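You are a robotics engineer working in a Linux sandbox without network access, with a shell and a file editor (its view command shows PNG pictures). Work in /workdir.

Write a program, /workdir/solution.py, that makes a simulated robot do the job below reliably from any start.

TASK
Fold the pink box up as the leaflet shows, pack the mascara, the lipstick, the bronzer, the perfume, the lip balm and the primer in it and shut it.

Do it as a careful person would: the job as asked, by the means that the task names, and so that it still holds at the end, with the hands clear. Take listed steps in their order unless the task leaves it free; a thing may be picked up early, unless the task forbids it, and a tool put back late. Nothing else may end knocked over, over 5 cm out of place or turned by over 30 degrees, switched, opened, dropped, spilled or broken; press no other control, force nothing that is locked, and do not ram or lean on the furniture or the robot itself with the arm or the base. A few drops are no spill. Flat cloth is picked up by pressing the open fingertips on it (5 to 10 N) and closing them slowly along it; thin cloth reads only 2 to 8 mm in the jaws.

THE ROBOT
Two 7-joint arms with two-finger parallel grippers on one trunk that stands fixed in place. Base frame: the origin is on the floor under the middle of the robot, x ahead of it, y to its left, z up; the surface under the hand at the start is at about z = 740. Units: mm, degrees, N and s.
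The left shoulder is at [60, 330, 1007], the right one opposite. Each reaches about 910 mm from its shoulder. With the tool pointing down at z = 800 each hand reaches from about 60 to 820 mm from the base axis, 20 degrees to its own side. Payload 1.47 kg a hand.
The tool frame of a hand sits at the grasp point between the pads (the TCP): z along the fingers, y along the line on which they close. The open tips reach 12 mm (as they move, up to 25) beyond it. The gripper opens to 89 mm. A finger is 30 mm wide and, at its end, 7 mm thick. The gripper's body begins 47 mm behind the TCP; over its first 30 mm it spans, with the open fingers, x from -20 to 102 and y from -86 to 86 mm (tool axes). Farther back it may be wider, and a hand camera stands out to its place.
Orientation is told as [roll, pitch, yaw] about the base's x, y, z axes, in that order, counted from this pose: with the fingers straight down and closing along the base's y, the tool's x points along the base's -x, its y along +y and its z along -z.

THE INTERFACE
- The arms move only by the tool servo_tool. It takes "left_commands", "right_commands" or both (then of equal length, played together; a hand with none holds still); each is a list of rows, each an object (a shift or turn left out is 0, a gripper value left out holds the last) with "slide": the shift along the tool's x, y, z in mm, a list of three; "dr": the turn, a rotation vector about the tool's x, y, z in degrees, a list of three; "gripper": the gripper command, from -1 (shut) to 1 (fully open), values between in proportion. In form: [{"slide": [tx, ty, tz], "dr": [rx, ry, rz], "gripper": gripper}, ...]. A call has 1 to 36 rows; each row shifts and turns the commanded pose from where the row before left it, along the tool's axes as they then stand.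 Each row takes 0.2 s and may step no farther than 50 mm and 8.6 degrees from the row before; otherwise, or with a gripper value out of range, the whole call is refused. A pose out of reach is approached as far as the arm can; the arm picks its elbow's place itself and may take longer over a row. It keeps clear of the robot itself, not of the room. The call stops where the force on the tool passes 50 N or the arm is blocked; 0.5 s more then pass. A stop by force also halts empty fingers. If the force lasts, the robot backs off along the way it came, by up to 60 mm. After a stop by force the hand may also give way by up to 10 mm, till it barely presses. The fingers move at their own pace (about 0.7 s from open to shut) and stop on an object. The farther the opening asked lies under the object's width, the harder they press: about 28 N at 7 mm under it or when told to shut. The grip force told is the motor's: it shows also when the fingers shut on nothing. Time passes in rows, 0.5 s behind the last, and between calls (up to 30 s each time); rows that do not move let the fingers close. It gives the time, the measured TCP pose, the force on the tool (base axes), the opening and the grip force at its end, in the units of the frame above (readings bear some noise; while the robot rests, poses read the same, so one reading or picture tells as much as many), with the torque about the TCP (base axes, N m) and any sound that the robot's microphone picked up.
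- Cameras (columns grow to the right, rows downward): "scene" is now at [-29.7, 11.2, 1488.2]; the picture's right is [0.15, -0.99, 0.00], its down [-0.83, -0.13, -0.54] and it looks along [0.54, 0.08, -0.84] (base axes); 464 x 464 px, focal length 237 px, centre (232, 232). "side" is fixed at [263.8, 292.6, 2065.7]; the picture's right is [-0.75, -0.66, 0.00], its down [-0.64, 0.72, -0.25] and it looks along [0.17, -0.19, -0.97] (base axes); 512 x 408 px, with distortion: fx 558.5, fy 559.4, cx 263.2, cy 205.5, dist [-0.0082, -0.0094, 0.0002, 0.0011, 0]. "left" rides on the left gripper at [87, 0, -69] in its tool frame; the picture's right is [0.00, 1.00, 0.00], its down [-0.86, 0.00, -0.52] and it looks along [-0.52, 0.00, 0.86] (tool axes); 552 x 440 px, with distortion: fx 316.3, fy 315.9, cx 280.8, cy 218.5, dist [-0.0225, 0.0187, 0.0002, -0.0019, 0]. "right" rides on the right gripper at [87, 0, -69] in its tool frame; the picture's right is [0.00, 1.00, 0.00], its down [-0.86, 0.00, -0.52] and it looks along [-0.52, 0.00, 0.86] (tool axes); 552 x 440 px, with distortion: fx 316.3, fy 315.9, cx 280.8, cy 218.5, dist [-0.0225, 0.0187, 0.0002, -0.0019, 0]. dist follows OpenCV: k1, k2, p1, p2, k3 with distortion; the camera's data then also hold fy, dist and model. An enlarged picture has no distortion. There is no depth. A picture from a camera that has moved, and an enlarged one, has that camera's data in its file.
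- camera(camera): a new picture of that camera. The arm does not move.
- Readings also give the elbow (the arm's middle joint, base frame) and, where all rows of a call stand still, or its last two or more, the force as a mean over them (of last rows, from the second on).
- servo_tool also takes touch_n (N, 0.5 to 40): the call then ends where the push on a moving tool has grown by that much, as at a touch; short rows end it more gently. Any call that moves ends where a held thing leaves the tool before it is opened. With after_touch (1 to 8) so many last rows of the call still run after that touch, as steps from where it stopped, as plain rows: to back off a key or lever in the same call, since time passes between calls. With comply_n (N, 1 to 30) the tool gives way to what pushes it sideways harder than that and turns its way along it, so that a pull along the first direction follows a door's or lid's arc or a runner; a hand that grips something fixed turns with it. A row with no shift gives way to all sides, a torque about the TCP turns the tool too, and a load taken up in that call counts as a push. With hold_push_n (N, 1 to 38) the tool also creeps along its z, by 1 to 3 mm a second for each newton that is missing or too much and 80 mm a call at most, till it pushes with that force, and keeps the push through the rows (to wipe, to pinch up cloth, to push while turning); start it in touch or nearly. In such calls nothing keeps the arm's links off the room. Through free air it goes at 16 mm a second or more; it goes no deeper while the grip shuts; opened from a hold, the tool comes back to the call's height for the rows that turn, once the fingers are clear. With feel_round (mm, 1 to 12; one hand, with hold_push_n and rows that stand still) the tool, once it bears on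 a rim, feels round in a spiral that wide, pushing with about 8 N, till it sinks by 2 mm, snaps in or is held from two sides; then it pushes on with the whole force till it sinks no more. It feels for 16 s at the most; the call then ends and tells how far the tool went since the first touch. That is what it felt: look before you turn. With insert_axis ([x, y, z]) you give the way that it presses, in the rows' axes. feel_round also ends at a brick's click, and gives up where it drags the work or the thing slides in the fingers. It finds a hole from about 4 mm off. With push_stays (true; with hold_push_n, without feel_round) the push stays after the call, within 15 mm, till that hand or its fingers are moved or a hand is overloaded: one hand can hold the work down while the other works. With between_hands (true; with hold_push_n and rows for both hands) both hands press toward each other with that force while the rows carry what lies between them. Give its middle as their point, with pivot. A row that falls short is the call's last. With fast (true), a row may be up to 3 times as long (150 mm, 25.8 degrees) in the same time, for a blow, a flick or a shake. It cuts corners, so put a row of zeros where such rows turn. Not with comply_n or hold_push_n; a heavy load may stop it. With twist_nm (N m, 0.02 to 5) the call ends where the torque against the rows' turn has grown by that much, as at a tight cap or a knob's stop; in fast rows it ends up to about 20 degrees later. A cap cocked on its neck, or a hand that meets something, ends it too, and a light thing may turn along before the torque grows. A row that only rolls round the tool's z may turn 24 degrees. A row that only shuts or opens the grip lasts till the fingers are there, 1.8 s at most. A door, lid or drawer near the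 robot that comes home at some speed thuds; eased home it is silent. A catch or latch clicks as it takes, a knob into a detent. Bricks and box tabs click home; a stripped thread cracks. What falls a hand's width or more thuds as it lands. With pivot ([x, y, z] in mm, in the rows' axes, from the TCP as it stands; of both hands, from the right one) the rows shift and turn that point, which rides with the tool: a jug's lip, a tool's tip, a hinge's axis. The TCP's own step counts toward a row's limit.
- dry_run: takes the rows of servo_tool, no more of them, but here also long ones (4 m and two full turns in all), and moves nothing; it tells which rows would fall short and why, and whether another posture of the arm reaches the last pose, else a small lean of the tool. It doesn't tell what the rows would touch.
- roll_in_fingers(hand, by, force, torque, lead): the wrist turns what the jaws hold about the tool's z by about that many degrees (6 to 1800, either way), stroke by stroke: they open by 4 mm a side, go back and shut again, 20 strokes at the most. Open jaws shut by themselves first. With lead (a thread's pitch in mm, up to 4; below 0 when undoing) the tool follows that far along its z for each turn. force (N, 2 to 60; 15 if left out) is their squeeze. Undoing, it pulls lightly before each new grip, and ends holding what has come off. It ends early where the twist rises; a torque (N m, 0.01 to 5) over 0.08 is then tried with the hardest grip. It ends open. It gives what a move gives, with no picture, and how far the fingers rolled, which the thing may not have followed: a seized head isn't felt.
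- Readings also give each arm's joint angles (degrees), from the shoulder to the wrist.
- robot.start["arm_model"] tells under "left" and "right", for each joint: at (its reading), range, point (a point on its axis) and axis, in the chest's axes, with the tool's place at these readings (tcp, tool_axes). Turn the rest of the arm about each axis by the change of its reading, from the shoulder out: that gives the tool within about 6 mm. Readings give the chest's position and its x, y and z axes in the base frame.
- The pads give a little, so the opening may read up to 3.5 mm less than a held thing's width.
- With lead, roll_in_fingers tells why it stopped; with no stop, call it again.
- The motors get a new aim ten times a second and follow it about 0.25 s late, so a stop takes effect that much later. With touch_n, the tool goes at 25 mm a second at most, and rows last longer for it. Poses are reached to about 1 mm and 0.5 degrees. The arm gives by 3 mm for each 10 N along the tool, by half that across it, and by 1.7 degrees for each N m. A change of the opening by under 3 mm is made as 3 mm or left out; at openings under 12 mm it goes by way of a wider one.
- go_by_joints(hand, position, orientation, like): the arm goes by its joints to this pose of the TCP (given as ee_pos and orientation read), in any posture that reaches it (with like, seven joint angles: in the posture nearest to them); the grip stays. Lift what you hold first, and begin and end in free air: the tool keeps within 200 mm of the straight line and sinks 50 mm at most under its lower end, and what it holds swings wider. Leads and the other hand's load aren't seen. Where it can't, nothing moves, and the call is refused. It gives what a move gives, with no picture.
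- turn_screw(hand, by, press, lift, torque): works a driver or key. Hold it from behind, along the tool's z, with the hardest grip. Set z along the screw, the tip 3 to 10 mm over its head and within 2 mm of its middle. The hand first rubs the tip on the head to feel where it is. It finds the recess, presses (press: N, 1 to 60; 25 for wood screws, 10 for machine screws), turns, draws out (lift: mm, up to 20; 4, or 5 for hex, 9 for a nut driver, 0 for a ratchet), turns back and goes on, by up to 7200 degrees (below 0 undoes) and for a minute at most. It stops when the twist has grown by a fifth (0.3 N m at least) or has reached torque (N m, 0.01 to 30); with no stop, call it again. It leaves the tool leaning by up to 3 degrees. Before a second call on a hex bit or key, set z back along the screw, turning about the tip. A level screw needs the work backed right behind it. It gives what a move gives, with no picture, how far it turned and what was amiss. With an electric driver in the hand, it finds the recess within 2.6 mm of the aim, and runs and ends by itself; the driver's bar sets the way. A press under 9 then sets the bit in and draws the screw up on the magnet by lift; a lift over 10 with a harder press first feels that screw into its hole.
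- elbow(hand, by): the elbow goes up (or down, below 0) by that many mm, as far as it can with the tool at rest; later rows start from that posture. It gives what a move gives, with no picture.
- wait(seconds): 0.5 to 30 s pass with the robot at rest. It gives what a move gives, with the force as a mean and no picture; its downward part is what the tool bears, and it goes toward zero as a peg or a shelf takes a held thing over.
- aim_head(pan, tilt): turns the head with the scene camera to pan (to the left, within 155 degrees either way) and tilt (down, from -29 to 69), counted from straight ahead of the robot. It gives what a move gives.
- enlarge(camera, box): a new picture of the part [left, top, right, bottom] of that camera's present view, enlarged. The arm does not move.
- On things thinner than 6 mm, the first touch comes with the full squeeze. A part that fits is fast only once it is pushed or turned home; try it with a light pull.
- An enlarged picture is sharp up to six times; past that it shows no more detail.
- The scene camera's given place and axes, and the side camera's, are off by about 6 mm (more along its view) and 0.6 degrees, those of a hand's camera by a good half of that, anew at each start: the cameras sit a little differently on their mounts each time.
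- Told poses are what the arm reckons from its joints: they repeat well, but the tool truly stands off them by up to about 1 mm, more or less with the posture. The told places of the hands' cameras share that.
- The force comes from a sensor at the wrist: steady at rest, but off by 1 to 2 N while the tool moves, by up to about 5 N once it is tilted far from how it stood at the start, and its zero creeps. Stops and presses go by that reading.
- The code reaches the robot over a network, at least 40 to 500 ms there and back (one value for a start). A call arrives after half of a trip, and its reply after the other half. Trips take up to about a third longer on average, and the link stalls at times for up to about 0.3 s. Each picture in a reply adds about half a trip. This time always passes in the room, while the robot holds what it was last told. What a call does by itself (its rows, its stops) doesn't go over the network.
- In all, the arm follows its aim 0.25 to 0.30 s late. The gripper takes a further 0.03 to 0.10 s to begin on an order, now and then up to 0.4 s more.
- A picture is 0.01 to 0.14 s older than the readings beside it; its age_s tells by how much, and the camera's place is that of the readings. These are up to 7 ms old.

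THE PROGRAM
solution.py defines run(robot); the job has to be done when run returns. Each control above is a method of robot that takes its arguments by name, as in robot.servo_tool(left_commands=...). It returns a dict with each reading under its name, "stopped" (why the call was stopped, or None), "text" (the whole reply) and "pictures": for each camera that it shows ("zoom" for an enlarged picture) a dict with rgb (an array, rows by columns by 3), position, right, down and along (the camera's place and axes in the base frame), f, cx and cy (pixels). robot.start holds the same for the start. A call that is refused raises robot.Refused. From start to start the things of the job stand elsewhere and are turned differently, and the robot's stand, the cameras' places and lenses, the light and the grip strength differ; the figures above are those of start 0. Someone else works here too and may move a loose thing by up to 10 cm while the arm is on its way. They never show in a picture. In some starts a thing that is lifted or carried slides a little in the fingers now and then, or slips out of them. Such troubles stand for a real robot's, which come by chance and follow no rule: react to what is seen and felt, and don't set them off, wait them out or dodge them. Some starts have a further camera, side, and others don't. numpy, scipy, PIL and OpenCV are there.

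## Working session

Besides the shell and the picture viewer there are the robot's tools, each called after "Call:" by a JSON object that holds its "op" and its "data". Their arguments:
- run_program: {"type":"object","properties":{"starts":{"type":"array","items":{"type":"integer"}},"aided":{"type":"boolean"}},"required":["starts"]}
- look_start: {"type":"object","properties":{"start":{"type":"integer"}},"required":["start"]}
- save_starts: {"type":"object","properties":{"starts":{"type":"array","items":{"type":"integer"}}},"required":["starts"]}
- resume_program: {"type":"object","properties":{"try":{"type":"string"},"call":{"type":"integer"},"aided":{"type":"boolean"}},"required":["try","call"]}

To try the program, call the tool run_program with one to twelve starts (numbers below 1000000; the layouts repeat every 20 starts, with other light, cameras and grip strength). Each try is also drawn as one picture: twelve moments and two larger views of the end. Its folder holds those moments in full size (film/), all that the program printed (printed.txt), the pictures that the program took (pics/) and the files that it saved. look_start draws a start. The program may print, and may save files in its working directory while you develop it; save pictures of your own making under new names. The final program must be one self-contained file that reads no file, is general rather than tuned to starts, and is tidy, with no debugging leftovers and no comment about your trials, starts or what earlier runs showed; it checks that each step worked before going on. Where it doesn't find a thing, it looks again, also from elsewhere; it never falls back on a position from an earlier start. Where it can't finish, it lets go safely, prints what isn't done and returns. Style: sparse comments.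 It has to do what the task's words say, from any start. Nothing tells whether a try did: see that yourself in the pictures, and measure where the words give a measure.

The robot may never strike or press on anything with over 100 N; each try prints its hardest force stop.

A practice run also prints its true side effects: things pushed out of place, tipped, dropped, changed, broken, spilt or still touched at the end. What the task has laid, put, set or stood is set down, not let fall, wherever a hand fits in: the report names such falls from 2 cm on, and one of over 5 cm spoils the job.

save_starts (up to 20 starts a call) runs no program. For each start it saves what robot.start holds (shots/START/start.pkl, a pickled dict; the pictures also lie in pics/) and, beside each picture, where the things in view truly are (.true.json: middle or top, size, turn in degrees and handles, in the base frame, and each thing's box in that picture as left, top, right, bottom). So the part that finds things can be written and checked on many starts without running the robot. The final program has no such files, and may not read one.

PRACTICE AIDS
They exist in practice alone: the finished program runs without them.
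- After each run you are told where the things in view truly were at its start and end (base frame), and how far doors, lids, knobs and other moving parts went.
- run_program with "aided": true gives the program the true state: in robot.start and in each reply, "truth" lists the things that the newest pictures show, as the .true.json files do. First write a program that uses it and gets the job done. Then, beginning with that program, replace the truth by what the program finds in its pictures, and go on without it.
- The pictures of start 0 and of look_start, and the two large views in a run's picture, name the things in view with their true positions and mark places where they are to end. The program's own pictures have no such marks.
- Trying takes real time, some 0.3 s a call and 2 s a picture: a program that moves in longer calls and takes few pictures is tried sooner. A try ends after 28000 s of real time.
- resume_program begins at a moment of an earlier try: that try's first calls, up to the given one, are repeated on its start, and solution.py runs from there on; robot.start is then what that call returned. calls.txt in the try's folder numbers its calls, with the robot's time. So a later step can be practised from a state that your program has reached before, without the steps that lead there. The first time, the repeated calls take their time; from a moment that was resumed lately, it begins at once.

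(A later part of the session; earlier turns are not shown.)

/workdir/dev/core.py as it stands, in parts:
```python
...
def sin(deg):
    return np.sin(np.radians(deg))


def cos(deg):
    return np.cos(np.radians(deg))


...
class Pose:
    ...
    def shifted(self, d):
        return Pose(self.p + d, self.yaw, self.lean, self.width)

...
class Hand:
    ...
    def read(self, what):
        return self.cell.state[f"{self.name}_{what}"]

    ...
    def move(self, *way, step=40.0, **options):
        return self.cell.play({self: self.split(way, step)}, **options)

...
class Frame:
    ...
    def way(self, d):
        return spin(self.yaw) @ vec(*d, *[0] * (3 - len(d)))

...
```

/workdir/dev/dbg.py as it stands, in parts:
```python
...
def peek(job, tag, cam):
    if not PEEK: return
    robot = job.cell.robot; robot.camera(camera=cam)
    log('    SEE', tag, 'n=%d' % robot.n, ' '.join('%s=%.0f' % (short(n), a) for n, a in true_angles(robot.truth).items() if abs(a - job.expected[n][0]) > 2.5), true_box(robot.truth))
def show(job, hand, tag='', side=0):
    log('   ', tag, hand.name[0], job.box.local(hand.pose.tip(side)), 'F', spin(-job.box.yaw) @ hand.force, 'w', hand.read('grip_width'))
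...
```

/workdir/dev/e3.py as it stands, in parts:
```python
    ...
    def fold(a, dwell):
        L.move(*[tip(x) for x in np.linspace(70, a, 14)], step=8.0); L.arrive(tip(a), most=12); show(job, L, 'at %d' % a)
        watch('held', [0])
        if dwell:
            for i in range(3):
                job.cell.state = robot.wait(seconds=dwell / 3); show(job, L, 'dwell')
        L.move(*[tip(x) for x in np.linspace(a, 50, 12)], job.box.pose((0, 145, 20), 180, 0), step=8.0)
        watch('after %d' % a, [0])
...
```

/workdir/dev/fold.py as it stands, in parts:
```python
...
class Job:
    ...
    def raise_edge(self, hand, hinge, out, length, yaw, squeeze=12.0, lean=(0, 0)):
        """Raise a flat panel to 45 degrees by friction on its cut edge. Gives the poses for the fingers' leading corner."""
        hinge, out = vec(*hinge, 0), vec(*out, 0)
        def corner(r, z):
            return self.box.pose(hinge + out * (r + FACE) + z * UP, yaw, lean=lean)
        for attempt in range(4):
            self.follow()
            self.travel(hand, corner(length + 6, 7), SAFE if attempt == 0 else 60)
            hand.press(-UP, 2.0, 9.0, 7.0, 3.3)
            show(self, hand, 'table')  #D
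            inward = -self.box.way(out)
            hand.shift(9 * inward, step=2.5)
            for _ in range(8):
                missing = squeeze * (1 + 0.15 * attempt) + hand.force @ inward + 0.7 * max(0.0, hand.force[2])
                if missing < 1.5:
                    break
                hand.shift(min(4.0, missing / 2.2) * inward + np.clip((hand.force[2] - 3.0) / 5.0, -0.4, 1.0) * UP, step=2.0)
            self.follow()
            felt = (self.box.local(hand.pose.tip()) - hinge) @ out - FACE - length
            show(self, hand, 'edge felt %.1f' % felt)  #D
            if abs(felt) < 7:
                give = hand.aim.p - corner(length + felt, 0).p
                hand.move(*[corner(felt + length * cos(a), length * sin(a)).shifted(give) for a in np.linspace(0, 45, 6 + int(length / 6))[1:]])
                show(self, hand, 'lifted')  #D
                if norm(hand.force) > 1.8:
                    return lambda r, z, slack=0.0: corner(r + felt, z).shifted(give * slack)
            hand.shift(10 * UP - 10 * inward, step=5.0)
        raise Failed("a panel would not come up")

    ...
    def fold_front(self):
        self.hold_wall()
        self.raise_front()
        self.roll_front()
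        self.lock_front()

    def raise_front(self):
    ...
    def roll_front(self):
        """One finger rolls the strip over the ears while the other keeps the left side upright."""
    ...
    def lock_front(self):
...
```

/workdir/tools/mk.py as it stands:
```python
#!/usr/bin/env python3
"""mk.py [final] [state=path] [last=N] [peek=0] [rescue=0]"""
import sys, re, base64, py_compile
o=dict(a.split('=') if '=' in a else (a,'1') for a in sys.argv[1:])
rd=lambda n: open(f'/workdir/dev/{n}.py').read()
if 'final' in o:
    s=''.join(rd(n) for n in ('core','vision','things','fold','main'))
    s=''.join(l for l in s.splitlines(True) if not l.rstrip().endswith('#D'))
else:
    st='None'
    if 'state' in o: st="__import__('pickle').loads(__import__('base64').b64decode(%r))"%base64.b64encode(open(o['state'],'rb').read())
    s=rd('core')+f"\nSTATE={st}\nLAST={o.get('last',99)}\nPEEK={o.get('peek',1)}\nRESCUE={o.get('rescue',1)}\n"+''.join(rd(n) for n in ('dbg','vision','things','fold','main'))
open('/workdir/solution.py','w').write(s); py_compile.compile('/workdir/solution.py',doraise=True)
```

Call:
{"op": "run_program", "data": {"starts": [0,3,12,19], "aided": true}}

```text
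start 0: the program ran to its end; ended at 239 s after 146 calls; force stops 2, the hardest at 54 N; side effects: sample box inner is still touched; sample box right side is still touched; picture: runs/060_start0/film.png
truly, at the start (base frame, mm): pink box middle [430.0, 180.0, 741.0], turned -91.0 degrees; mascara middle [505.0, -78.0, 757.0], turned -105.0 degrees; pink box inside top [431.0, 180.0, 743.0], turned -91.0 degrees; lipstick middle [582.0, -86.0, 758.0], turned -105.0 degrees; bronzer middle [425.0, -30.0, 757.0], turned -105.0 degrees; perfume middle [558.0, -177.0, 761.0], turned -105.0 degrees; lip balm middle [460.0, -163.0, 758.0], turned -105.0 degrees; primer middle [398.0, -122.0, 760.0], turned -105.0 degrees; pink box right side middle [428.0, 57.0, 741.0], turned to 0.0 degrees (shut 90.0, open 0.0); pink box back wall middle [523.0, 179.0, 741.0], turned to -0.0 degrees (shut 90.0, open 0.0); pink box right back ear middle [521.0, 56.0, 741.0], turned to 0.0 degrees (shut 90.0, open 0.0); pink box front wall middle [336.0, 181.0, 741.0], turned to -0.0 degrees (shut 90.0, open 0.0); pink box right front ear middle [333.0, 58.0, 741.0], turned to 0.0 degrees (shut 90.0, open 0.0); pink box wall top middle [311.0, 181.0, 741.0], turned to -0.0 degrees (shut 90.0, open 0.0); small work board middle [486.0, -104.0, 744.0], turned -105.0 degrees; pink box inner wall middle [287.0, 181.0, 741.0], turned to -0.0 degrees (shut 90.0, open 0.0)
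truly, at the end (base frame, mm): pink box middle [481.0, 235.0, 742.0], turned -94.0 degrees; mascara middle [505.0, -78.0, 757.0], turned -105.0 degrees; pink box inside top [483.0, 235.0, 743.0], turned -94.0 degrees; lipstick middle [582.0, -86.0, 758.0], turned -105.0 degrees; bronzer middle [425.0, -30.0, 757.0], turned -105.0 degrees; perfume middle [558.0, -177.0, 761.0], turned -105.0 degrees; lip balm middle [460.0, -163.0, 758.0], turned -105.0 degrees; primer middle [398.0, -122.0, 760.0], turned -105.0 degrees; pink box right side middle [473.0, 135.0, 763.0], turned to 91.4 degrees (shut 90.0, open 0.0); pink box left front ear middle [424.0, 318.0, 767.0], turned to 101.1 degrees (shut 90.0, open 0.0); pink box left side middle [489.0, 340.0, 763.0], turned to 81.3 degrees (shut 90.0, open 0.0); pink box right back ear middle [544.0, 154.0, 762.0], turned to 88.8 degrees (shut 90.0, open 0.0); pink box right front ear middle [407.0, 167.0, 762.0], turned to 89.1 degrees (shut 90.0, open 0.0); pink box inner wall middle [427.0, 239.0, 791.0], turned to 10.0 degrees (shut 90.0, open 0.0); pink box wall top middle [403.0, 241.0, 785.0], turned to 79.6 degrees (shut 90.0, open 0.0); pink box front wall middle [405.0, 241.0, 763.0], turned to 77.3 degrees (shut 90.0, open 0.0)
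truly, parts that move: pink box right side turns from 90 (shut) to 0 (open) degrees: 0 at the start, 0 to 141.6 on the way, 91.4 at the end; pink box back wall turns from 90 (shut) to 0 (open) degrees: -0 at the start, -0.6 to -0 on the way, 0 at the end; pink box right back ear turns from 90 (shut) to 0 (open) degrees: 0 at the start, -13.6 to 172 on the way, 88.8 at the end; pink box front wall turns from 90 (shut) to 0 (open) degrees: -0 at the start, -0 to 77.4 on the way, 77.3 at the end; pink box right front ear turns from 90 (shut) to 0 (open) degrees: 0 at the start, -13.7 to 172 on the way, 89.1 at the end; pink box wall top turns from 90 (shut) to 0 (open) degrees: -0 at the start, -0.3 to 80.8 on the way, 79.6 at the end; pink box inner wall turns from 90 (shut) to 0 (open) degrees: -0 at the start, -0.7 to 12.3 on the way, 10 at the end; pink box lid turns from 90 (shut) to 0 (open) degrees: -0 at the start, -0 to -0 on the way, -0 at the end
Not done, as the front strip does not roll over: the front wall, drawing the box near, the left wing, the right wing, the flap, the back wall, finding the things, packing the mascara, packing the lipstick, packing the bronzer, packing the perfume, packing the lip balm, packing the primer, shutting the lid.

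start 3: the program ran to its end; ended at 290 s after 179 calls; force stops 0; side effects: sample box is still touched; sample box inner is still touched; sample box right side is still touched; picture: runs/060_start3/film.png
truly, at the start (base frame, mm): pink box middle [484.0, 175.0, 741.0], turned -80.0 degrees; mascara middle [471.0, -51.0, 757.0], turned -84.0 degrees; pink box inside top [485.0, 175.0, 743.0], turned -80.0 degrees; lipstick middle [546.0, -32.0, 758.0], turned -84.0 degrees; bronzer middle [379.0, -34.0, 757.0], turned -84.0 degrees; perfume middle [555.0, -125.0, 761.0], turned -84.0 degrees; lip balm middle [458.0, -147.0, 758.0], turned -84.0 degrees; primer middle [386.0, -130.0, 760.0], turned -84.0 degrees; pink box front wall middle [392.0, 159.0, 741.0], turned to -0.0 degrees (shut 90.0, open 0.0); pink box wall top middle [367.0, 155.0, 741.0], turned to -0.0 degrees (shut 90.0, open 0.0); pink box inner wall middle [343.0, 151.0, 741.0], turned to 0.0 degrees (shut 90.0, open 0.0); pink box right front ear middle [410.0, 38.0, 741.0], turned to -0.0 degrees (shut 90.0, open 0.0); pink box right side middle [504.0, 53.0, 741.0], turned to 0.0 degrees (shut 90.0, open 0.0); pink box left front ear middle [369.0, 280.0, 741.0], turned to -0.0 degrees (shut 90.0, open 0.0); pink box back wall middle [576.0, 190.0, 741.0], turned to -0.0 degrees (shut 90.0, open 0.0); pink box left side middle [463.0, 296.0, 741.0], turned to 0.0 degrees (shut 90.0, open 0.0)
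truly, at the end (base frame, mm): pink box middle [453.0, 226.0, 741.0], turned -88.0 degrees; mascara middle [471.0, -51.0, 757.0], turned -84.0 degrees; pink box inside top [454.0, 226.0, 743.0], turned -88.0 degrees; lipstick middle [546.0, -32.0, 758.0], turned -84.0 degrees; bronzer middle [379.0, -34.0, 757.0], turned -84.0 degrees; perfume middle [555.0, -125.0, 761.0], turned -84.0 degrees; lip balm middle [458.0, -147.0, 758.0], turned -84.0 degrees; primer middle [386.0, -130.0, 760.0], turned -84.0 degrees; pink box right side middle [457.0, 124.0, 763.0], turned to 89.1 degrees (shut 90.0, open 0.0); pink box right back ear middle [524.0, 151.0, 763.0], turned to 89.6 degrees (shut 90.0, open 0.0); pink box left front ear middle [379.0, 305.0, 770.0], turned to 86.4 degrees (shut 90.0, open 0.0); pink box inner wall middle [374.0, 222.0, 790.0], turned to 61.3 degrees (shut 90.0, open 0.0); pink box wall top middle [354.0, 222.0, 778.0], turned to 44.3 degrees (shut 90.0, open 0.0); pink box right front ear middle [387.0, 148.0, 763.0], turned to 89.4 degrees (shut 90.0, open 0.0); pink box front wall middle [367.0, 222.0, 758.0], turned to 50.9 degrees (shut 90.0, open 0.0); pink box left side middle [448.0, 334.0, 762.0], turned to 73.0 degrees (shut 90.0, open 0.0)
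truly, parts that move: pink box front wall turns from 90 (shut) to 0 (open) degrees: -0 at the start, -0 to 90.7 on the way, 50.9 at the end; pink box wall top turns from 90 (shut) to 0 (open) degrees: -0 at the start, -0 to 77.8 on the way, 44.3 at the end; pink box inner wall turns from 90 (shut) to 0 (open) degrees: 0 at the start, -1 to 101.1 on the way, 61.3 at the end; pink box right front ear turns from 90 (shut) to 0 (open) degrees: -0 at the start, -13.9 to 172 on the way, 89.4 at the end; pink box right side turns from 90 (shut) to 0 (open) degrees: 0 at the start, 0 to 141.7 on the way, 89.1 at the end; pink box left front ear turns from 90 (shut) to 0 (open) degrees: -0 at the start, -12.8 to 172 on the way, 86.4 at the end; pink box back wall turns from 90 (shut) to 0 (open) degrees: -0 at the start, -0 to -0 on the way, 0 at the end; pink box left side turns from 90 (shut) to 0 (open) degrees: 0 at the start, 0 to 141.2 on the way, 73 at the end
Not done, as the left hand came down on something: the front wall, drawing the box near, the left wing, the right wing, the flap, the back wall, finding the things, packing the mascara, packing the lipstick, packing the bronzer, packing the perfume, packing the lip balm, packing the primer, shutting the lid.

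start 12: the program ran to its end; ended at 294 s after 155 calls; force stops 0; side effects: sample box front is still touched; sample box roll is still touched; sample box inner is still touched; sample box right side is still touched; picture: runs/060_start12/film.png
truly, at the start (base frame, mm): pink box middle [556.0, 193.0, 741.0], turned -89.0 degrees; mascara middle [578.0, -122.0, 757.0], turned -149.0 degrees; pink box inside top [558.0, 193.0, 743.0], turned -89.0 degrees; lipstick middle [627.0, -182.0, 758.0], turned -149.0 degrees; bronzer middle [555.0, -31.0, 757.0], turned -149.0 degrees; perfume middle [546.0, -229.0, 761.0], turned -149.0 degrees; lip balm middle [486.0, -151.0, 758.0], turned -149.0 degrees; primer middle [471.0, -79.0, 760.0], turned -149.0 degrees; pink box wall top middle [438.0, 191.0, 741.0], turned to -0.0 degrees (shut 90.0, open 0.0); pink box inner wall middle [414.0, 191.0, 741.0], turned to 0.0 degrees (shut 90.0, open 0.0); pink box front wall middle [463.0, 192.0, 741.0], turned to -0.0 degrees (shut 90.0, open 0.0); pink box right front ear middle [463.0, 69.0, 741.0], turned to -0.0 degrees (shut 90.0, open 0.0); pink box right side middle [558.0, 70.0, 741.0], turned to 0.0 degrees (shut 90.0, open 0.0); pink box left front ear middle [459.0, 315.0, 741.0], turned to -0.0 degrees (shut 90.0, open 0.0); pink box left side middle [555.0, 316.0, 741.0], turned to 0.0 degrees (shut 90.0, open 0.0); small work board middle [546.0, -127.0, 744.0], turned -149.0 degrees
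truly, at the end (base frame, mm): pink box middle [497.0, 211.0, 741.0], turned -107.0 degrees; mascara middle [578.0, -122.0, 757.0], turned -149.0 degrees; pink box inside top [499.0, 210.0, 743.0], turned -107.0 degrees; lipstick middle [627.0, -182.0, 758.0], turned -149.0 degrees; bronzer middle [555.0, -31.0, 757.0], turned -149.0 degrees; perfume middle [546.0, -229.0, 761.0], turned -149.0 degrees; lip balm middle [486.0, -151.0, 758.0], turned -149.0 degrees; primer middle [471.0, -79.0, 760.0], turned -149.0 degrees; pink box right side middle [467.0, 114.0, 763.0], turned to 90.1 degrees (shut 90.0, open 0.0); pink box left front ear middle [458.0, 302.0, 763.0], turned to 98.9 degrees (shut 90.0, open 0.0); pink box wall top middle [433.0, 231.0, 785.0], turned to 88.6 degrees (shut 90.0, open 0.0); pink box right back ear middle [539.0, 117.0, 763.0], turned to 89.8 degrees (shut 90.0, open 0.0); pink box front wall middle [429.0, 232.0, 763.0], turned to 91.0 degrees (shut 90.0, open 0.0); pink box inner wall middle [456.0, 224.0, 784.0], turned to 2.3 degrees (shut 90.0, open 0.0); pink box right front ear middle [414.0, 159.0, 763.0], turned to 99.8 degrees (shut 90.0, open 0.0); pink box left side middle [527.0, 308.0, 763.0], turned to 89.1 degrees (shut 90.0, open 0.0)
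truly, parts that move: pink box wall top turns from 90 (shut) to 0 (open) degrees: -0 at the start, -2.5 to 88.6 on the way, 88.6 at the end; pink box inner wall turns from 90 (shut) to 0 (open) degrees: 0 at the start, -2 to 12.8 on the way, 2.3 at the end; pink box front wall turns from 90 (shut) to 0 (open) degrees: -0 at the start, -0 to 91 on the way, 91 at the end; pink box right front ear turns from 90 (shut) to 0 (open) degrees: -0 at the start, -11.6 to 172 on the way, 99.8 at the end; pink box right side turns from 90 (shut) to 0 (open) degrees: 0 at the start, 0 to 140.5 on the way, 90.1 at the end; pink box left front ear turns from 90 (shut) to 0 (open) degrees: -0 at the start, -13.6 to 172 on the way, 98.9 at the end; pink box left side turns from 90 (shut) to 0 (open) degrees: 0 at the start, 0 to 141.6 on the way, 89.1 at the end; pink box back wall turns from 90 (shut) to 0 (open) degrees: -0 at the start, -0 to -0 on the way, 0 at the end
Not done, as the front strip does not roll over: the front wall, drawing the box near, the left wing, the right wing, the flap, the back wall, finding the things, packing the mascara, packing the lipstick, packing the bronzer, packing the perfume, packing the lip balm, packing the primer, shutting the lid.

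start 19: the program ran to its end; ended at 292 s after 184 calls; force stops 0; side effects: sample box inner is still touched; sample box right side is still touched; picture: runs/060_start19/film.png
truly, at the start (base frame, mm): pink box middle [455.0, 162.0, 741.0], turned -58.0 degrees; mascara middle [472.0, -128.0, 757.0], turned 9.0 degrees; pink box inside top [456.0, 163.0, 743.0], turned -58.0 degrees; lipstick middle [447.0, -55.0, 758.0], turned 9.0 degrees; bronzer middle [460.0, -221.0, 757.0], turned 9.0 degrees; perfume middle [540.0, -40.0, 761.0], turned 9.0 degrees; lip balm middle [568.0, -134.0, 758.0], turned 9.0 degrees; primer middle [555.0, -207.0, 760.0], turned 9.0 degrees; small work board middle [503.0, -135.0, 744.0], turned 9.0 degrees; pink box front wall middle [376.0, 113.0, 741.0], turned to -0.0 degrees (shut 90.0, open 0.0); pink box wall top middle [354.0, 100.0, 741.0], turned to -0.0 degrees (shut 90.0, open 0.0); pink box right side middle [520.0, 58.0, 741.0], turned to 0.0 degrees (shut 90.0, open 0.0); pink box right front ear middle [438.0, 8.0, 741.0], turned to -0.0 degrees (shut 90.0, open 0.0); pink box inner wall middle [334.0, 88.0, 741.0], turned to 0.0 degrees (shut 90.0, open 0.0); pink box back wall middle [534.0, 211.0, 741.0], turned to -0.0 degrees (shut 90.0, open 0.0); pink box left side middle [390.0, 267.0, 741.0], turned to 0.0 degrees (shut 90.0, open 0.0)
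truly, at the end (base frame, mm): pink box middle [451.0, 226.0, 741.0], turned -87.0 degrees; mascara middle [472.0, -128.0, 757.0], turned 9.0 degrees; pink box inside top [452.0, 226.0, 743.0], turned -87.0 degrees; lipstick middle [447.0, -55.0, 758.0], turned 9.0 degrees; bronzer middle [460.0, -221.0, 757.0], turned 9.0 degrees; perfume middle [540.0, -40.0, 761.0], turned 9.0 degrees; lip balm middle [568.0, -134.0, 758.0], turned 9.0 degrees; primer middle [555.0, -207.0, 760.0], turned 9.0 degrees; pink box right side middle [456.0, 124.0, 763.0], turned to 88.7 degrees (shut 90.0, open 0.0); pink box right back ear middle [523.0, 152.0, 763.0], turned to 89.1 degrees (shut 90.0, open 0.0); pink box left front ear middle [377.0, 304.0, 770.0], turned to 86.5 degrees (shut 90.0, open 0.0); pink box inner wall middle [372.0, 222.0, 790.0], turned to 61.9 degrees (shut 90.0, open 0.0); pink box wall top middle [353.0, 221.0, 779.0], turned to 43.4 degrees (shut 90.0, open 0.0); pink box front wall middle [366.0, 222.0, 758.0], turned to 51.3 degrees (shut 90.0, open 0.0); pink box right front ear middle [386.0, 148.0, 764.0], turned to 89.2 degrees (shut 90.0, open 0.0); pink box left side middle [445.0, 334.0, 762.0], turned to 72.8 degrees (shut 90.0, open 0.0)
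truly, parts that move: pink box front wall turns from 90 (shut) to 0 (open) degrees: -0 at the start, -0 to 90.9 on the way, 51.3 at the end; pink box wall top turns from 90 (shut) to 0 (open) degrees: -0 at the start, -0 to 78.1 on the way, 43.4 at the end; pink box right side turns from 90 (shut) to 0 (open) degrees: 0 at the start, 0 to 141.2 on the way, 88.7 at the end; pink box right front ear turns from 90 (shut) to 0 (open) degrees: -0 at the start, -12.9 to 172 on the way, 89.2 at the end; pink box inner wall turns from 90 (shut) to 0 (open) degrees: 0 at the start, 0 to 103.7 on the way, 61.9 at the end; pink box back wall turns from 90 (shut) to 0 (open) degrees: -0 at the start, -0 to -0 on the way, 0 at the end; pink box left side turns from 90 (shut) to 0 (open) degrees: 0 at the start, 0 to 140.6 on the way, 72.8 at the end; pink box right back ear turns from 90 (shut) to 0 (open) degrees: 0 at the start, -12.9 to 172 on the way, 89.1 at the end
Not done, as the left hand came down on something: the front wall, drawing the box near, the left wing, the right wing, the flap, the back wall, finding the things, packing the mascara, packing the lipstick, packing the bronzer, packing the perfume, packing the lip balm, packing the primer, shutting the lid.
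```

```bash
cd /workdir; for s in 0 3; do echo "=== $s"; cut -c1-210 runs/060_start$s/log.txt | sed 's/  */ /g' | awk '/STEP 8/{p=1} p || /LOOK|STEP|board|nearest|#/'; done
```

```text
=== 0
STEP 0 finding the box n=0 t=0
board 0.75 [ 486.2 -100. 166. ]
 LOOK n=5 [429.2 181.4 -0.9] moved [-0.4 -1.2 -0.2] err [-0.8 1.4 -0.2] sd [0.6 0.4 0.1] L2694 stray [0, 0, 0] 
board 0.54 [466.2 -75. 76. ]
nearest 264.46321022124675
STEP 1 laying the blank out n=5 t=9
 LOOK n=19 [455.5 253.4 -1. ] moved [ 2.6 3.8 -0.9] err [-0.5 1.4 -0.3] sd [0.7 0.5 0.1] L1866 stray [0, 0, 0] 
STEP 2 the left side n=19 t=31
 LOOK n=28 [457.1 256.2 -0.9] moved [-0.7 -0. 0.2] err [-0.9 1.2 -0.1] sd [0.5 0.4 0.1] L1938 stray [0, 0, 0] 
 LOOK n=41 [457.8 256.4 -0.8] moved [ 0.4 -0.2 -0.1] err [-1.2 0.4 -0.1] sd [0.6 0.5 0.1] L1512 stray [0, 0, 0] 
STEP 3 the right side n=41 t=68
 LOOK n=51 [454.4 252.1 -1. ] moved [-4.1 -4.3 -0.2] err [-1.6 0.1 -0.3] sd [0.5 0.5 0.1] L2178 stray [0, 0, 0] 
 LOOK n=65 [456.3 254. -0.5] moved [1.2 1.4 0.4] err [-1.7 0. -0.1] sd [0.6 0.6 0.1] L1470 stray [0, 0, 0] 
STEP 4 a right ear n=65 t=106
 LOOK n=72 [456.6 253.1 -0.6] moved [ 0.3 -0.9 -0.1] err [-1.4 -0.9 -0.2] sd [0.5 0.5 0.1] L1236 stray [0, 0, 0] Rside=61/59
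STEP 5 a right ear n=72 t=120
 LOOK n=79 [457.4 252.9 -0.7] moved [ 0.8 -0.2 -0.2] err [-1.6 -0.1 -0. ] sd [0.6 0.5 0.1] L1764 stray [0, 0, 0] Rside=58/56
STEP 6 a left ear n=79 t=133
 LOOK n=89 [454. 257.4 -0.7] moved [-3.6 4.1 0. ] err [-1. 0.4 0. ] sd [0.6 0.5 0.1] L1992 stray [0, 0, 0] 
 LOOK n=96 [454.4 258.3 -0.5] moved [0.3 0.9 0.2] err [-0.6 1.3 -0.1] sd [0.6 0.5 0.1] L1644 stray [0, 0, 0] Lside=59/57 Lbear=86/89
STEP 7 a left ear n=96 t=162
 LOOK n=103 [454.3 258.2 -0.6] moved [-0.1 -0.1 -0.2] err [-1.7 0.2 -0.3] sd [0.6 0.5 0.1] L1458 stray [0, 0, 0] Lside=58/56 Lbear=85/?
STEP 8 the front wall n=103 t=176
 table l [-181.7 -39.6 -0.3] F [0.3 0. 1.9] w 0.0
 edge felt 2.0 l [-178.5 -38.7 -0.4] F [-13.9 0.1 5.1] w 0.0
 lifted l [-145.1 -40.9 63.5] F [-0.2 -0.2 -0.3] w 0.0
 table l [-183.9 -39.4 -0.4] F [-1.1 1.7 6.3] w 0.0
 # stopped in row 4 (left hand): the force on the tool passed its limit at 54 N (the readings are from after the stop); the commanded
 edge felt 1.4 l [-177.9 -38. 0.1] F [-14. 1. 3.8] w 0.0
 lifted l [-145. -39.2 64.4] F [-3.4 1.1 0.2] w 0.0
 up l [-129.4 -39.8 67.8] F [-3.7 1.3 0.8] w 0.0
 LOOK n=131 [456.2 258.7 -0.9] moved [-0.4 -0.3 -0.1] err [-1.8 0.7 -0.2] sd [0.9 0.5 0.1] L882 stray [0, 0, 0] top=23/29 inner=6/1
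 roll -80 l [-84.3 47.8 73.2] F [-2.3 0.4 1.3] w 86.4
 SEE roll n=135 inner=7 top=53 Lside=56 front=62 [462. 258. -2.2]
 roll -68 l [-75.7 30.6 73.7] F [-7.9 7.7 7.1] w 87.6
 SEE roll n=137 inner=8 top=55 front=66 Lside=87 [470. 252. -4.]
 roll -50 l [-58.3 35.6 71. ] F [-13.9 16.6 11.6] w 88.8
 SEE roll n=139 inner=9 top=62 front=67 Lside=85 [484. 245. -8.7]
 roll -30 l [-34. 38.6 61.7] F [-17.5 25.3 20.7] w 90.5
 SEE roll n=141 Rside=92 inner=10 top=79 front=67 Lside=81 [498. 236. -15.]
 # stopped in row 4 (left hand): the force on the tool passed its limit at 54 N (the readings are from after the stop); the commanded
 roll -21 l [-30.1 38.5 59.1] F [-1.3 0.5 2.1] w 88.1
 SEE roll n=143 Lfear=97 Lside=80 inner=8 top=79 front=75 [487. 235. -6.9]
FAILED the front strip does not roll over
 LOOK BAD n=146 [488.7 237.1 -5.4] moved [ 8.6 1. -0. ] err [ 7.7 2.1 -1. ] sd [1.6 0.6 0.3] L390 stray [0, 0, 0] front=12/77 top=18/80 inner=1/10 Lside=84/81 Lfear=89/101 Rfear=92/89
=== 3
STEP 0 finding the box n=0 t=0
board 0.63 [465. -80. 6.]
 LOOK n=5 [482.4 173. 9.5] moved [-1. -3.9 0.2] err [-1.6 -2. -0.3] sd [0.6 0.4 0.2] L2778 stray [0, 0, 0] 
board 0.76 [461.2 -82.5 6. ]
nearest 308.1427736741013
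STEP 1 laying the blank out n=5 t=8
 LOOK n=18 [456.9 221.8 0.1] moved [-0.2 3.7 -0.7] err [-2.1 -1.2 0.1] sd [0.7 0.5 0.2] L1812 stray [0, 0, 0] 
STEP 2 the left side n=18 t=30
 LOOK n=27 [459.4 224.8 0.3] moved [0.7 0.3 0.2] err [-0.6 -0.2 0.3] sd [0.6 0.5 0.2] L1938 stray [0, 0, 0] 
 LOOK n=49 [460.6 225.2 0.4] moved [ 0.1 -0.5 0.1] err [-0.4 -0.8 0.4] sd [0.6 0.5 0.2] L1488 stray [0, 0, 0] 
STEP 3 the right side n=49 t=87
 LOOK n=61 [456.8 220.6 0.3] moved [-4.4 -4.5 -0.1] err [-2.2 -1.4 0.3] sd [0.6 0.5 0.1] L2160 stray [0, 0, 0] 
 LOOK n=74 [458.3 222.1 0.7] moved [1.3 1.3 0.5] err [-1.7 -1.9 0. ] sd [0.6 0.6 0.2] L1488 stray [0, 0, 0] 
STEP 4 a right ear n=74 t=129
 LOOK n=81 [458.7 221.6 0.6] moved [ 0.4 -0.5 -0.1] err [-1.3 -1.4 -0.1] sd [0.5 0.5 0.2] L1254 stray [0, 0, 0] Rside=58/56
STEP 5 a right ear n=81 t=143
 LOOK n=88 [459.1 221.3 0.5] moved [ 0.4 -0.3 -0.1] err [-0.9 -1.7 0.1] sd [0.6 0.6 0.1] L1644 stray [0, 0, 0] Rside=58/56 Rbear=87/90
STEP 6 a left ear n=88 t=157
 LOOK n=98 [456.3 223.3 0.7] moved [-2.9 1.6 0.1] err [-1.7 -0.7 -0. ] sd [0.6 0.5 0.1] L1824 stray [0, 0, 0] 
 LOOK n=105 [456.1 223.7 1. ] moved [-0.1 0.4 0.3] err [-1.9 -0.3 -0.1] sd [0.7 0.5 0.1] L1578 stray [0, 0, 0] Lside=58/56
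STEP 7 a left ear n=105 t=189
 LOOK n=112 [456.4 224.5 0.7] moved [ 0.2 0.8 -0.2] err [-1.6 -0.5 0. ] sd [0.6 0.5 0.1] L1338 stray [0, 0, 0] Lside=58/56
STEP 8 the front wall n=112 t=204
 table l [-181.2 -40.7 -0.1] F [-0.3 1.6 5.5] w 0.0
 edge felt 2.5 l [-179. -40.2 0.1] F [-15.9 -0.3 7.8] w 0.0
 lifted l [-145.5 -41.9 63.1] F [-0.3 -0.1 0.1] w 0.0
 table l [-182.8 -40. -0.1] F [-0.7 1.7 5.1] w 0.0
 edge felt 2.1 l [-178.6 -38.7 -0.1] F [-15.9 -1.5 5.9] w 0.0
 lifted l [-145.9 -39.6 63.4] F [-4.6 1.9 1.5] w 0.0
 up l [-130.3 -39.7 69.1] F [-4.3 0.8 3.9] w 0.0
 LOOK n=135 [462.9 224.5 -0.5] moved [-0. -0.1 -0.2] err [-2.1 -0.5 0.2] sd [0.7 0.5 0.1] L858 stray [0, 0, 0] Lside=59/? Lbear=85/? Rside=92/89
 roll -80 l [-78.9 49.8 72.7] F [-2. -0.2 0.4] w 85.5
 SEE roll n=139 Lside=56 inner=6 top=30 front=80 [464. 225. -0.4]
 roll -68 l [-68.4 24.6 72.3] F [-2.9 5. 0.9] w 86.8
 SEE roll n=141 inner=4 top=29 front=90 Lside=90 [464. 225. -0.4]
 roll -50 l [-53.4 24.3 68.4] F [-6.5 4.8 1.8] w 87.1
 SEE roll n=143 Lfear=94 inner=10 top=44 Lside=90 front=91 Rfear=94 [466. 225. -1.1]
 # stopped in row 4 (left hand): the held thing left the tool; the commanded pose is now the measured one
 roll -30 l [-30.6 20.5 56.4] F [-1.6 3. 4.5] w 86.8
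 SEE roll n=146 Lside=92 inner=12 top=66 front=90 [466. 224. -1.1]
 roll -21 l [-21.9 17. 43.1] F [-3.9 2.9 7.5] w 87.9
 SEE roll n=148 Lside=92 inner=29 top=70 front=90 [466. 224. -1.1]
 roll -24 l [-21.3 15. 32. ] F [1.1 3.5 9.2] w 88.4
 SEE roll n=150 Lside=92 inner=47 top=72 front=90 [466. 224. -1.1]
 roll -33 l [-27.3 15. 19.7] F [4. 3.7 6.5] w 87.9
 SEE roll n=152 Lside=92 inner=69 top=73 front=89 [465. 224. -0.4]
 roll -45 l [-37.4 15.5 12.6] F [5.9 2.2 3.5] w 87.1
 SEE roll n=154 Lside=92 inner=84 front=88 top=78 [461. 223. 1.1]
 # stopped in row 3 (left hand): the held thing left the tool; the commanded pose is now the measured one
 roll -55 l [-44.5 16. 12.2] F [10.7 2.3 0.3] w 86.1
 SEE roll n=157 Lside=91 inner=92 front=89 top=77 [453. 223. 3.6]
 pushed l [-54.2 14.7 11.7] F [14. 0.6 5.3] w 87.1
 SEE pushed n=168 Lside=91 inner=101 front=89 top=72 [447. 224. 5.8]
 # stopped in row 3 (left hand): the held thing left the tool; the commanded pose is now the measured one
 LOOK BAD n=174 [444.9 229.9 2.6] moved [-6.8 4.1 0.8] err [-7.1 3.9 -0.3] sd [0.7 0.6 0.3] L882 stray [12, 625, 172] front=96/51 top=73/44 inner=108/59 Lside=83/73 Lfear=90/84
 came down l [-67.5 54.4 59.8] F [-0. -0.2 0.3] w 0.0
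FAILED the left hand came down on something
 LOOK BAD n=179 [446.6 230.2 0.9] moved [-5.4 4.2 -2. ] err [-6.4 4.2 -1.2] sd [0.8 0.7 0.2] L564 stray [2, 618, 7] front=92/51 top=71/44 inner=108/61 Lside=85/73 Lfear=92/86
```

```bash
cd /workdir && for s in 12 19; do echo "=== $s"; cut -c1-170 runs/060_start$s/log.txt | sed 's/  */ /g' | awk '/STEP 8/{p=1} p || /board|nearest|#|BAD/'; done; echo; for s in 0 3 12 19; do awk '/STEP 8/{exit} /lifted|edge/' runs/060_start$s/log.txt | sed 's/  */ /g' | cut -c1-70 | paste - - ; done; grep -B3 -A12 -E "STEP 1 " runs/060_start12/log.txt | grep LOOK | cut -c1-120
```

```text
=== 12
board 0.72 [ 545. -123.8 120. ]
board 0.74 [ 547.5 -126.2 120. ]
nearest 390.6471457647477
STEP 8 the front wall n=125 t=242
 table l [-181.1 -40.5 -2.1] F [0. 0.1 0.1] w 0.0
 edge felt 1.5 l [-178. -39.1 -5.8] F [-10.7 0.9 0.5] w 0.0
 lifted l [-147.5 -40.6 59.1] F [-3.9 0.7 0.7] w 0.0
 up l [-128.2 -40.1 67.8] F [-3.4 -0.4 1.1] w 0.0
 LOOK n=138 [455.5 225.4 -0.4] moved [-1.2 -0.2 -0. ] err [-2.5 0.4 -0. ] sd [0.7 0.5 0.1] L846 stray [0, 0, 0] front=19/19 top=14/9 inner=-2/1 Lside=59/? Lbear=85/? R
 roll -80 l [-80.7 49.2 74.2] F [-1.8 0.7 -0.4] w 85.8
 SEE roll n=142 inner=5 top=15 Lside=57 front=85 [459. 225. -0.7]
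 roll -68 l [-73.6 25.9 72.8] F [-10.3 5.8 5.2] w 87.0
 SEE roll n=144 inner=4 top=14 front=90 Lside=88 [464. 224. -2.9]
 roll -50 l [-57.6 30.5 70.9] F [-13.9 8.8 9.9] w 89.3
 SEE roll n=146 Lfear=92 top=21 inner=8 front=91 Rfear=92 Lside=87 [477. 220. -8.]
 roll -30 l [-33.1 32. 60.9] F [-14.3 13.2 19.8] w 89.6
 SEE roll n=148 Lfear=97 top=47 inner=11 front=91 Rfear=96 Lside=86 [491. 214. -14.3]
 roll -21 l [-21.4 28.9 47.9] F [-16.7 17.4 22.9] w 89.9
 SEE roll n=150 Lfear=98 top=72 front=91 inner=12 Rfear=97 Lside=86 [497. 211. -17.4]
 roll -24 l [-20.6 27.9 44.5] F [-11.6 24.7 30.9] w 90.2
 SEE roll n=152 Lfear=99 top=86 front=91 inner=4 Rfear=100 Lside=89 [497. 211. -17.4]
FAILED the front strip does not roll over
 LOOK BAD n=155 [467.8 218.4 -7.1] moved [ 0.3 5.5 -4.3] err [-29.2 7.4 10.2] sd [2.5 0.8 0.4] L186 stray [21, 0, 2332] front=12/91 top=18/88 Lside=82/89 Lfear=89/9
=== 19
board 0.75 [ 506.2 -137.5 100. ]
board 0.76 [ 502.5 -135. 100. ]
nearest 267.9620905428928
STEP 8 the front wall n=116 t=206
 table l [-181.4 -40.2 -0.2] F [-0.6 -0.1 2.2] w 0.0
 edge felt 2.7 l [-179.2 -39.3 -0.2] F [-13.7 -0.4 5.1] w 0.0
 lifted l [-145.9 -41. 64.3] F [-0.2 -0.1 -0.2] w 0.0
 table l [-182.7 -39.5 -0.2] F [-2.5 0.5 5.8] w 0.0
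 edge felt 2.6 l [-179.1 -39.3 0.1] F [-16.1 -1.6 5.9] w 0.0
 lifted l [-146.3 -40.1 63.9] F [-4. 1.2 0.9] w 0.0
 up l [-130.1 -40.3 67.9] F [-3.7 -1.7 3.3] w 0.0
 LOOK n=139 [460.9 224.5 -0.2] moved [-0.5 -0. -0.4] err [-2.1 -0.5 -0.2] sd [0.7 0.5 0.1] L858 stray [0, 0, 0] Lside=60/? Lbear=85/?
 roll -80 l [-78.9 49.5 74.3] F [-2. -0.5 0.1] w 86.3
 SEE roll n=143 inner=6 Lside=59 top=34 front=78 [462. 225. 0.]
 roll -68 l [-67.6 25.2 73. ] F [-1.9 3.2 0. ] w 86.3
 SEE roll n=145 inner=4 top=30 front=90 Lside=91 [462. 225. 0.4]
 roll -50 l [-52.9 24.4 69. ] F [-7.8 6.6 1.6] w 87.2
 SEE roll n=147 Lfear=97 inner=9 top=44 Lside=90 front=91 Rfear=96 [463. 224. 0.]
 # stopped in row 4 (left hand): the held thing left the tool; the commanded pose is now the measured one
 roll -30 l [-31.1 20.7 55.6] F [-4.5 4.2 4. ] w 87.2
 SEE roll n=150 Lfear=97 Lside=92 inner=13 top=65 front=91 Rfear=93 [464. 224. -0.4]
 roll -21 l [-22.3 17.1 43.4] F [-6.3 4.7 8. ] w 88.4
 SEE roll n=152 Lfear=97 Lside=92 inner=29 top=69 front=90 [464. 224. -0.7]
 roll -24 l [-21.3 15.9 31.8] F [-0.7 3.5 9.8] w 88.4
 SEE roll n=154 Lside=92 inner=48 top=71 front=90 [464. 224. -0.7]
 roll -33 l [-26.8 15.7 19.7] F [3.5 3.8 7.6] w 88.0
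 SEE roll n=156 Lside=92 inner=69 top=73 front=89 [462. 224. 0.4]
 roll -45 l [-36.3 16.3 12.8] F [6.4 4. 4.2] w 87.2
 SEE roll n=158 Lside=92 inner=81 front=88 top=78 [457. 223. 2.2]
 roll -55 l [-44. 16.9 11.9] F [ 9.9 2.9 -0.1] w 85.6
 SEE roll n=160 Lside=92 inner=90 front=89 top=78 [452. 222. 4.]
 pushed l [-55.7 15.1 11.8] F [13.1 0.7 7.2] w 87.2
 SEE pushed n=173 Lside=92 inner=104 front=89 top=70 [444. 223. 6.6]
 # stopped in row 4 (left hand): the held thing left the tool; the commanded pose is now the measured one
 LOOK BAD n=179 [444.5 227.4 2.5] moved [-5.5 1.5 0.4] err [-5.5 1.4 -0.8] sd [0.8 0.6 0.2] L780 stray [18, 767, 0] front=95/51 top=72/43 inner=108/60 Lside=80/73 L
 came down l [-67.3 54.9 60.2] F [0.3 0.4 0.5] w 0.0
FAILED the left hand came down on something
 LOOK BAD n=184 [445.7 227.9 1.8] moved [-4.3 1.9 -1.5] err [-5.3 1.9 -1.1] sd [0.7 0.6 0.2] L612 stray [12, 1008, 0] front=95/51 top=72/43 inner=108/62 Lside=83/73 

 edge felt -0.7 l [ 0.3 158.8 -0.2] F [-0.9 13.5 3.6] w 0.0	 lifted l [ 0.4 145.2 31.8] F [-1.5 13.3 7.6] w 0.0
 edge felt -0.3 r [ 1. -159.2 0.2] F [ -3.4 -16.3 7.7] w 0.0	 lifted r [ 1.7 -144.8 32.1] F [ -2.1 -13.4 8.1] w 0.0
 edge felt -0.2 l [ 0.5 159.3 -0.1] F [ 1.3 12.8 1.5] w 0.0	 lifted l [ 0.4 138.6 29.3] F [-0. -0.4 -0.2] w 0.0
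 edge felt -0.9 l [ -0.5 158.6 -0.2] F [ 0. 16.4 3.8] w 0.0	 lifted l [ -0.4 140.4 30.2] F [1. 7.1 2.8] w 0.0
 edge felt -1.9 r [ 0.1 -157.6 -0.1] F [ -3.2 -15.1 6.4] w 0.0	 lifted r [ 1.7 -142.7 32.1] F [ -2.5 -13.5 8.1] w 0.0
 edge felt -0.6 l [ -0.2 158.9 -0.1] F [-1.5 13.7 3.9] w 0.0	 lifted l [ 0.1 139.1 29.6] F [-0. -0.1 0.2] w 0.0
 edge felt -1.7 l [ 0.7 157.8 0.4] F [-1.4 14.9 3.5] w 0.0	 lifted l [ 0.8 141.2 29.9] F [0.4 7.4 2.5] w 0.0
 edge felt -0.6 r [ 0.8 -158.9 0.5] F [ -3.1 -15.9 7.7] w 0.0	 lifted r [ 1.7 -144.2 32.5] F [ -2.2 -13.7 7.9] w 0.0
 edge felt -0.3 l [ 1.1 159.2 0. ] F [-0.2 13. 3.5] w 0.0	 lifted l [ 0.7 145.9 31.8] F [-1.4 12.1 6.8] w 0.0
 edge felt -0.7 r [ 0.2 -158.8 0.4] F [ -3.5 -15.5 7.2] w 0.0	 lifted r [ 0.8 -143.6 32.9] F [ -2.3 -13.4 8.3] w 0.0
  LOOK n=5 [555.3 193.7   0.8] moved [-0.6 -0.8  0.1] err [-0.7  0.7  0.1] sd [0.7 0.4 0.2] L2622 stray [0, 0, 0] 
  LOOK n=18 [462.3 222.6   0.3] moved [-0.8  2.8  0.3] err [-1.7  0.6  0.3] sd [0.7 0.5 0.1] L1674 stray [0, 0, 0] 
  LOOK n=30 [455.3 222.2   0.2] moved [-0.3  0.1  0.2] err [-1.7  0.2  0.2] sd [0.8 0.6 0.1] L1740 stray [0, 0, 0] 
  LOOK n=40 [457.3 224.3   0.3] moved [-0.2  0.3  0.4] err [-0.7  0.3  0.3] sd [0.6 0.4 0.1] L1806 stray [0, 0, 0] 
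```

```bash
cd /workdir && ls -la --time-style=full-iso runs/060_start*/printed.txt | cut -c30-; python3 - <<'E'
p='/workdir/dev/fold.py'; s=open(p).read()
s=s.replace('''                hand.move(*[corner(felt + length * cos(a), length * sin(a)).shifted(give) for a in np.linspace(0, 45, 6 + int(length / 6))[1:]])
''','''                way = [corner(felt + length * cos(a), length * sin(a)).shifted(give) for a in np.linspace(0, 45, 6 + int(length / 6))[1:]]
                for k in range(0, len(way), 2): hand.move(*way[k:k + 2]); show(self, hand, 'lift'); peek(self, 'lift', 'right')
''')
s=s.replace('''        self.raise_front()
        self.roll_front()
        self.lock_front()
''','''        self.raise_front()
''')
open('/workdir/dev/fold_x.py','w').write(s)
E
sed -i "s/rd=lambda n: open(f'\/workdir\/dev\/{n}.py').read()/rd=lambda n: open(f'\/workdir\/dev\/{o.get(n,n)}.py').read()/" tools/mk.py; tools/mk.py fold=fold_x state=runs/060_start3/state08.pkl last=8; sed -n '110,114p' runs/060_start3/calls.txt
```

```text
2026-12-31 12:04:15.377142859 +0000 runs/060_start0/printed.txt
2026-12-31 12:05:33.917145729 +0000 runs/060_start12/printed.txt
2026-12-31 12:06:03.385146806 +0000 runs/060_start19/printed.txt
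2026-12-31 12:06:14.661147218 +0000 runs/060_start3/printed.txt
110 203.7 s enlarge
111 203.9 s camera
112 204.2 s camera
113 208.7 s servo_tool
114 211.8 s servo_tool
```

Call:
{"op": "resume_program", "data": {"try": "060_start3", "call": 112, "aided": true}}

```text
start 3: the program ran to its end; ended at 262 s after 64 calls; force stops 0; side effects: sample box right side is still touched; picture: runs/061_start3/film.png
truly, at the start (base frame, mm): pink box middle [484.0, 175.0, 741.0], turned -80.0 degrees; mascara middle [471.0, -51.0, 757.0], turned -84.0 degrees; pink box inside top [485.0, 175.0, 743.0], turned -80.0 degrees; lipstick middle [546.0, -32.0, 758.0], turned -84.0 degrees; bronzer middle [379.0, -34.0, 757.0], turned -84.0 degrees; perfume middle [555.0, -125.0, 761.0], turned -84.0 degrees; lip balm middle [458.0, -147.0, 758.0], turned -84.0 degrees; primer middle [386.0, -130.0, 760.0], turned -84.0 degrees; pink box front wall middle [392.0, 159.0, 741.0], turned to -0.0 degrees (shut 90.0, open 0.0); pink box wall top middle [367.0, 155.0, 741.0], turned to -0.0 degrees (shut 90.0, open 0.0); pink box inner wall middle [343.0, 151.0, 741.0], turned to 0.0 degrees (shut 90.0, open 0.0); pink box right front ear middle [410.0, 38.0, 741.0], turned to -0.0 degrees (shut 90.0, open 0.0); pink box right side middle [504.0, 53.0, 741.0], turned to 0.0 degrees (shut 90.0, open 0.0); pink box left front ear middle [369.0, 280.0, 741.0], turned to -0.0 degrees (shut 90.0, open 0.0); pink box back wall middle [576.0, 190.0, 741.0], turned to -0.0 degrees (shut 90.0, open 0.0); pink box left side middle [463.0, 296.0, 741.0], turned to 0.0 degrees (shut 90.0, open 0.0)
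truly, at the end (base frame, mm): pink box middle [466.0, 225.0, 741.0], turned -91.0 degrees; mascara middle [471.0, -51.0, 757.0], turned -84.0 degrees; pink box inside top [468.0, 225.0, 743.0], turned -91.0 degrees; lipstick middle [546.0, -32.0, 758.0], turned -84.0 degrees; bronzer middle [379.0, -34.0, 757.0], turned -84.0 degrees; perfume middle [555.0, -125.0, 761.0], turned -84.0 degrees; lip balm middle [458.0, -147.0, 758.0], turned -84.0 degrees; primer middle [386.0, -130.0, 760.0], turned -84.0 degrees; pink box right side middle [465.0, 123.0, 763.0], turned to 88.9 degrees (shut 90.0, open 0.0); pink box right back ear middle [534.0, 147.0, 763.0], turned to 89.6 degrees (shut 90.0, open 0.0); pink box inner wall middle [328.0, 227.0, 763.0], turned to 1.4 degrees (shut 90.0, open 0.0); pink box right front ear middle [397.0, 151.0, 763.0], turned to 89.3 degrees (shut 90.0, open 0.0); pink box wall top middle [349.0, 227.0, 751.0], turned to 19.6 degrees (shut 90.0, open 0.0); pink box front wall middle [373.0, 226.0, 745.0], turned to 10.1 degrees (shut 90.0, open 0.0); pink box back wall middle [559.0, 224.0, 742.0], turned to 0.0 degrees (shut 90.0, open 0.0); pink box right lid wing middle [649.0, 110.0, 742.0], turned to 0.0 degrees (shut 90.0, open 0.0)
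truly, parts that move: pink box front wall turns from 90 (shut) to 0 (open) degrees: -0 at the start, -0 to 27.1 on the way, 10.1 at the end; pink box wall top turns from 90 (shut) to 0 (open) degrees: -0 at the start, -0 to 44 on the way, 19.6 at the end; pink box inner wall turns from 90 (shut) to 0 (open) degrees: 0 at the start, -0.1 to 14 on the way, 1.4 at the end; pink box right front ear turns from 90 (shut) to 0 (open) degrees: -0 at the start, -13.9 to 172 on the way, 89.3 at the end; pink box right side turns from 90 (shut) to 0 (open) degrees: 0 at the start, 0 to 141.7 on the way, 88.9 at the end; pink box left front ear turns from 90 (shut) to 0 (open) degrees: -0 at the start, -12.8 to 172 on the way, 89.1 at the end; pink box back wall turns from 90 (shut) to 0 (open) degrees: -0 at the start, -0 to -0 on the way, 0 at the end; pink box left side turns from 90 (shut) to 0 (open) degrees: 0 at the start, 0 to 141.2 on the way, 56.4 at the end
```

```bash
cd /workdir; sed 's/  */ /g; s/Lside=5.//; s/SEE lift//' runs/061_start3/log.txt | cut -c1-110 | awk '/ lift l/{printf "%s", $0; next} {print}'
```

```text
STEP 8 the front wall n=112 t=204
 table l [-182.9 -40.7 -0.1] F [-0.7 1.6 5.2] w 0.0
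 edge felt 1.9 l [-178.4 -40.9 0. ] F [-16. -1.4 8.3] w 0.0
 lift l [-177.5 -39.7 4.9] F [-10.8 0.6 0.7] w 0.0  n=122 [462. 225. 0.]
 lift l [-176.2 -39.4 12.4] F [-10.4 0.2 0.5] w 0.0  n=124 inner=3 top=3 front=4 [463. 225. 0.]
 lift l [-174.5 -39.5 19.4] F [-9.8 2.8 0.6] w 0.0  n=126 inner=5 top=6 front=6 [463. 225. 0.]
 lift l [-171.8 -39.4 27.7] F [-10.3 1.5 1.5] w 0.0  n=128 inner=8 top=9 front=9 [463. 225. 0.]
 lift l [-169.3 -39.6 34.4] F [-9.6 2.3 1.6] w 0.0  n=130 inner=10 top=11 front=11 [463. 225. 0.]
 lift l [-165.6 -39.7 41.1] F [-8.9 2.8 2.2] w 0.0  n=132 inner=12 top=13 front=14 [463. 225. 0.]
 lift l [-156.9 -42.3 49.3] F [ 0.1 -0.5 0. ] w 0.0  n=134 [463. 225. 0.]
 lift l [-151.9 -42.1 55.4] F [ 0.2 -0.6 0. ] w 0.0  n=136 [463. 225. 0.]
 lift l [-147.5 -42.4 61.1] F [-0.5 -0.3 -0.1] w 0.0  n=138 [463. 225. 0.]
 lift l [-144.7 -42.3 63.2] F [-0.2 -0.1 0. ] w 0.0  n=140 [463. 225. 0.]
 lifted l [-144.7 -42.3 63.2] F [-0.2 -0.1 0. ] w 0.0
 table l [-182.1 -40.5 -0.2] F [-1.1 1.7 5.5] w 0.0
 edge felt 1.6 l [-178.1 -39.6 -0.2] F [-16.7 -2. 5.6] w 0.0
 lift l [-177.6 -39. 4.8] F [-12.9 -0.4 -0.4] w 0.0  n=151 [466. 225. -0.7]
 lift l [-176.4 -38.7 11.9] F [-12.9 1.2 0.4] w 0.0  n=153 inner=4 top=4 front=4 [466. 225. -0.7]
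 lift l [-174.8 -38.7 20. ] F [-12.1 2.2 1.4] w 0.0  n=155 inner=7 top=8 front=6 [466. 225. -0.7]
 lift l [-171.9 -38.7 27.3] F [-12.6 1.7 2.4] w 0.0  n=157 inner=10 top=11 front=8 [466. 225. -0.7]
 lift l [-168.5 -38.8 34.6] F [-11.7 1.6 2.6] w 0.0  n=159 inner=12 top=13 front=10 [466. 225. -0.7]
 lift l [-164.2 -38.7 41.7] F [-10.2 2.5 2.5] w 0.0  n=161 inner=14 top=16 front=13 [466. 225. -0.7]
 lift l [-159.2 -39.7 48.3] F [-8.4 2.3 1.9] w 0.0  n=163 inner=14 top=21 front=16 [466. 225. -0.7]
 lift l [-153.9 -40. 54. ] F [-6.6 1.9 1.4] w 0.0  n=165 inner=14 top=25 front=19 [466. 225. -0.7]
 lift l [-148.9 -40.2 60.1] F [-5.8 1.5 1.5] w 0.0  n=167 inner=14 top=25 front=24 [466. 225. -0.7]
 lift l [-145.8 -40.6 63.2] F [-4.8 0.9 0.4] w 0.0  n=169 inner=13 top=26 front=26 [466. 225. -0.7]
 lifted l [-145.8 -40.6 63.2] F [-4.8 0.9 0.4] w 0.0
 up l [-129.6 -40.8 69. ] F [-4.7 -1.8 2.5] w 0.0
 LOOK n=174 [464.1 225.1 -0.5] moved [ 0.3 0.2 -0.3] err [-1.9 0.1 0.2] sd [0.8 0.5 0.2] L858 stray [0, 0, 0] 
```

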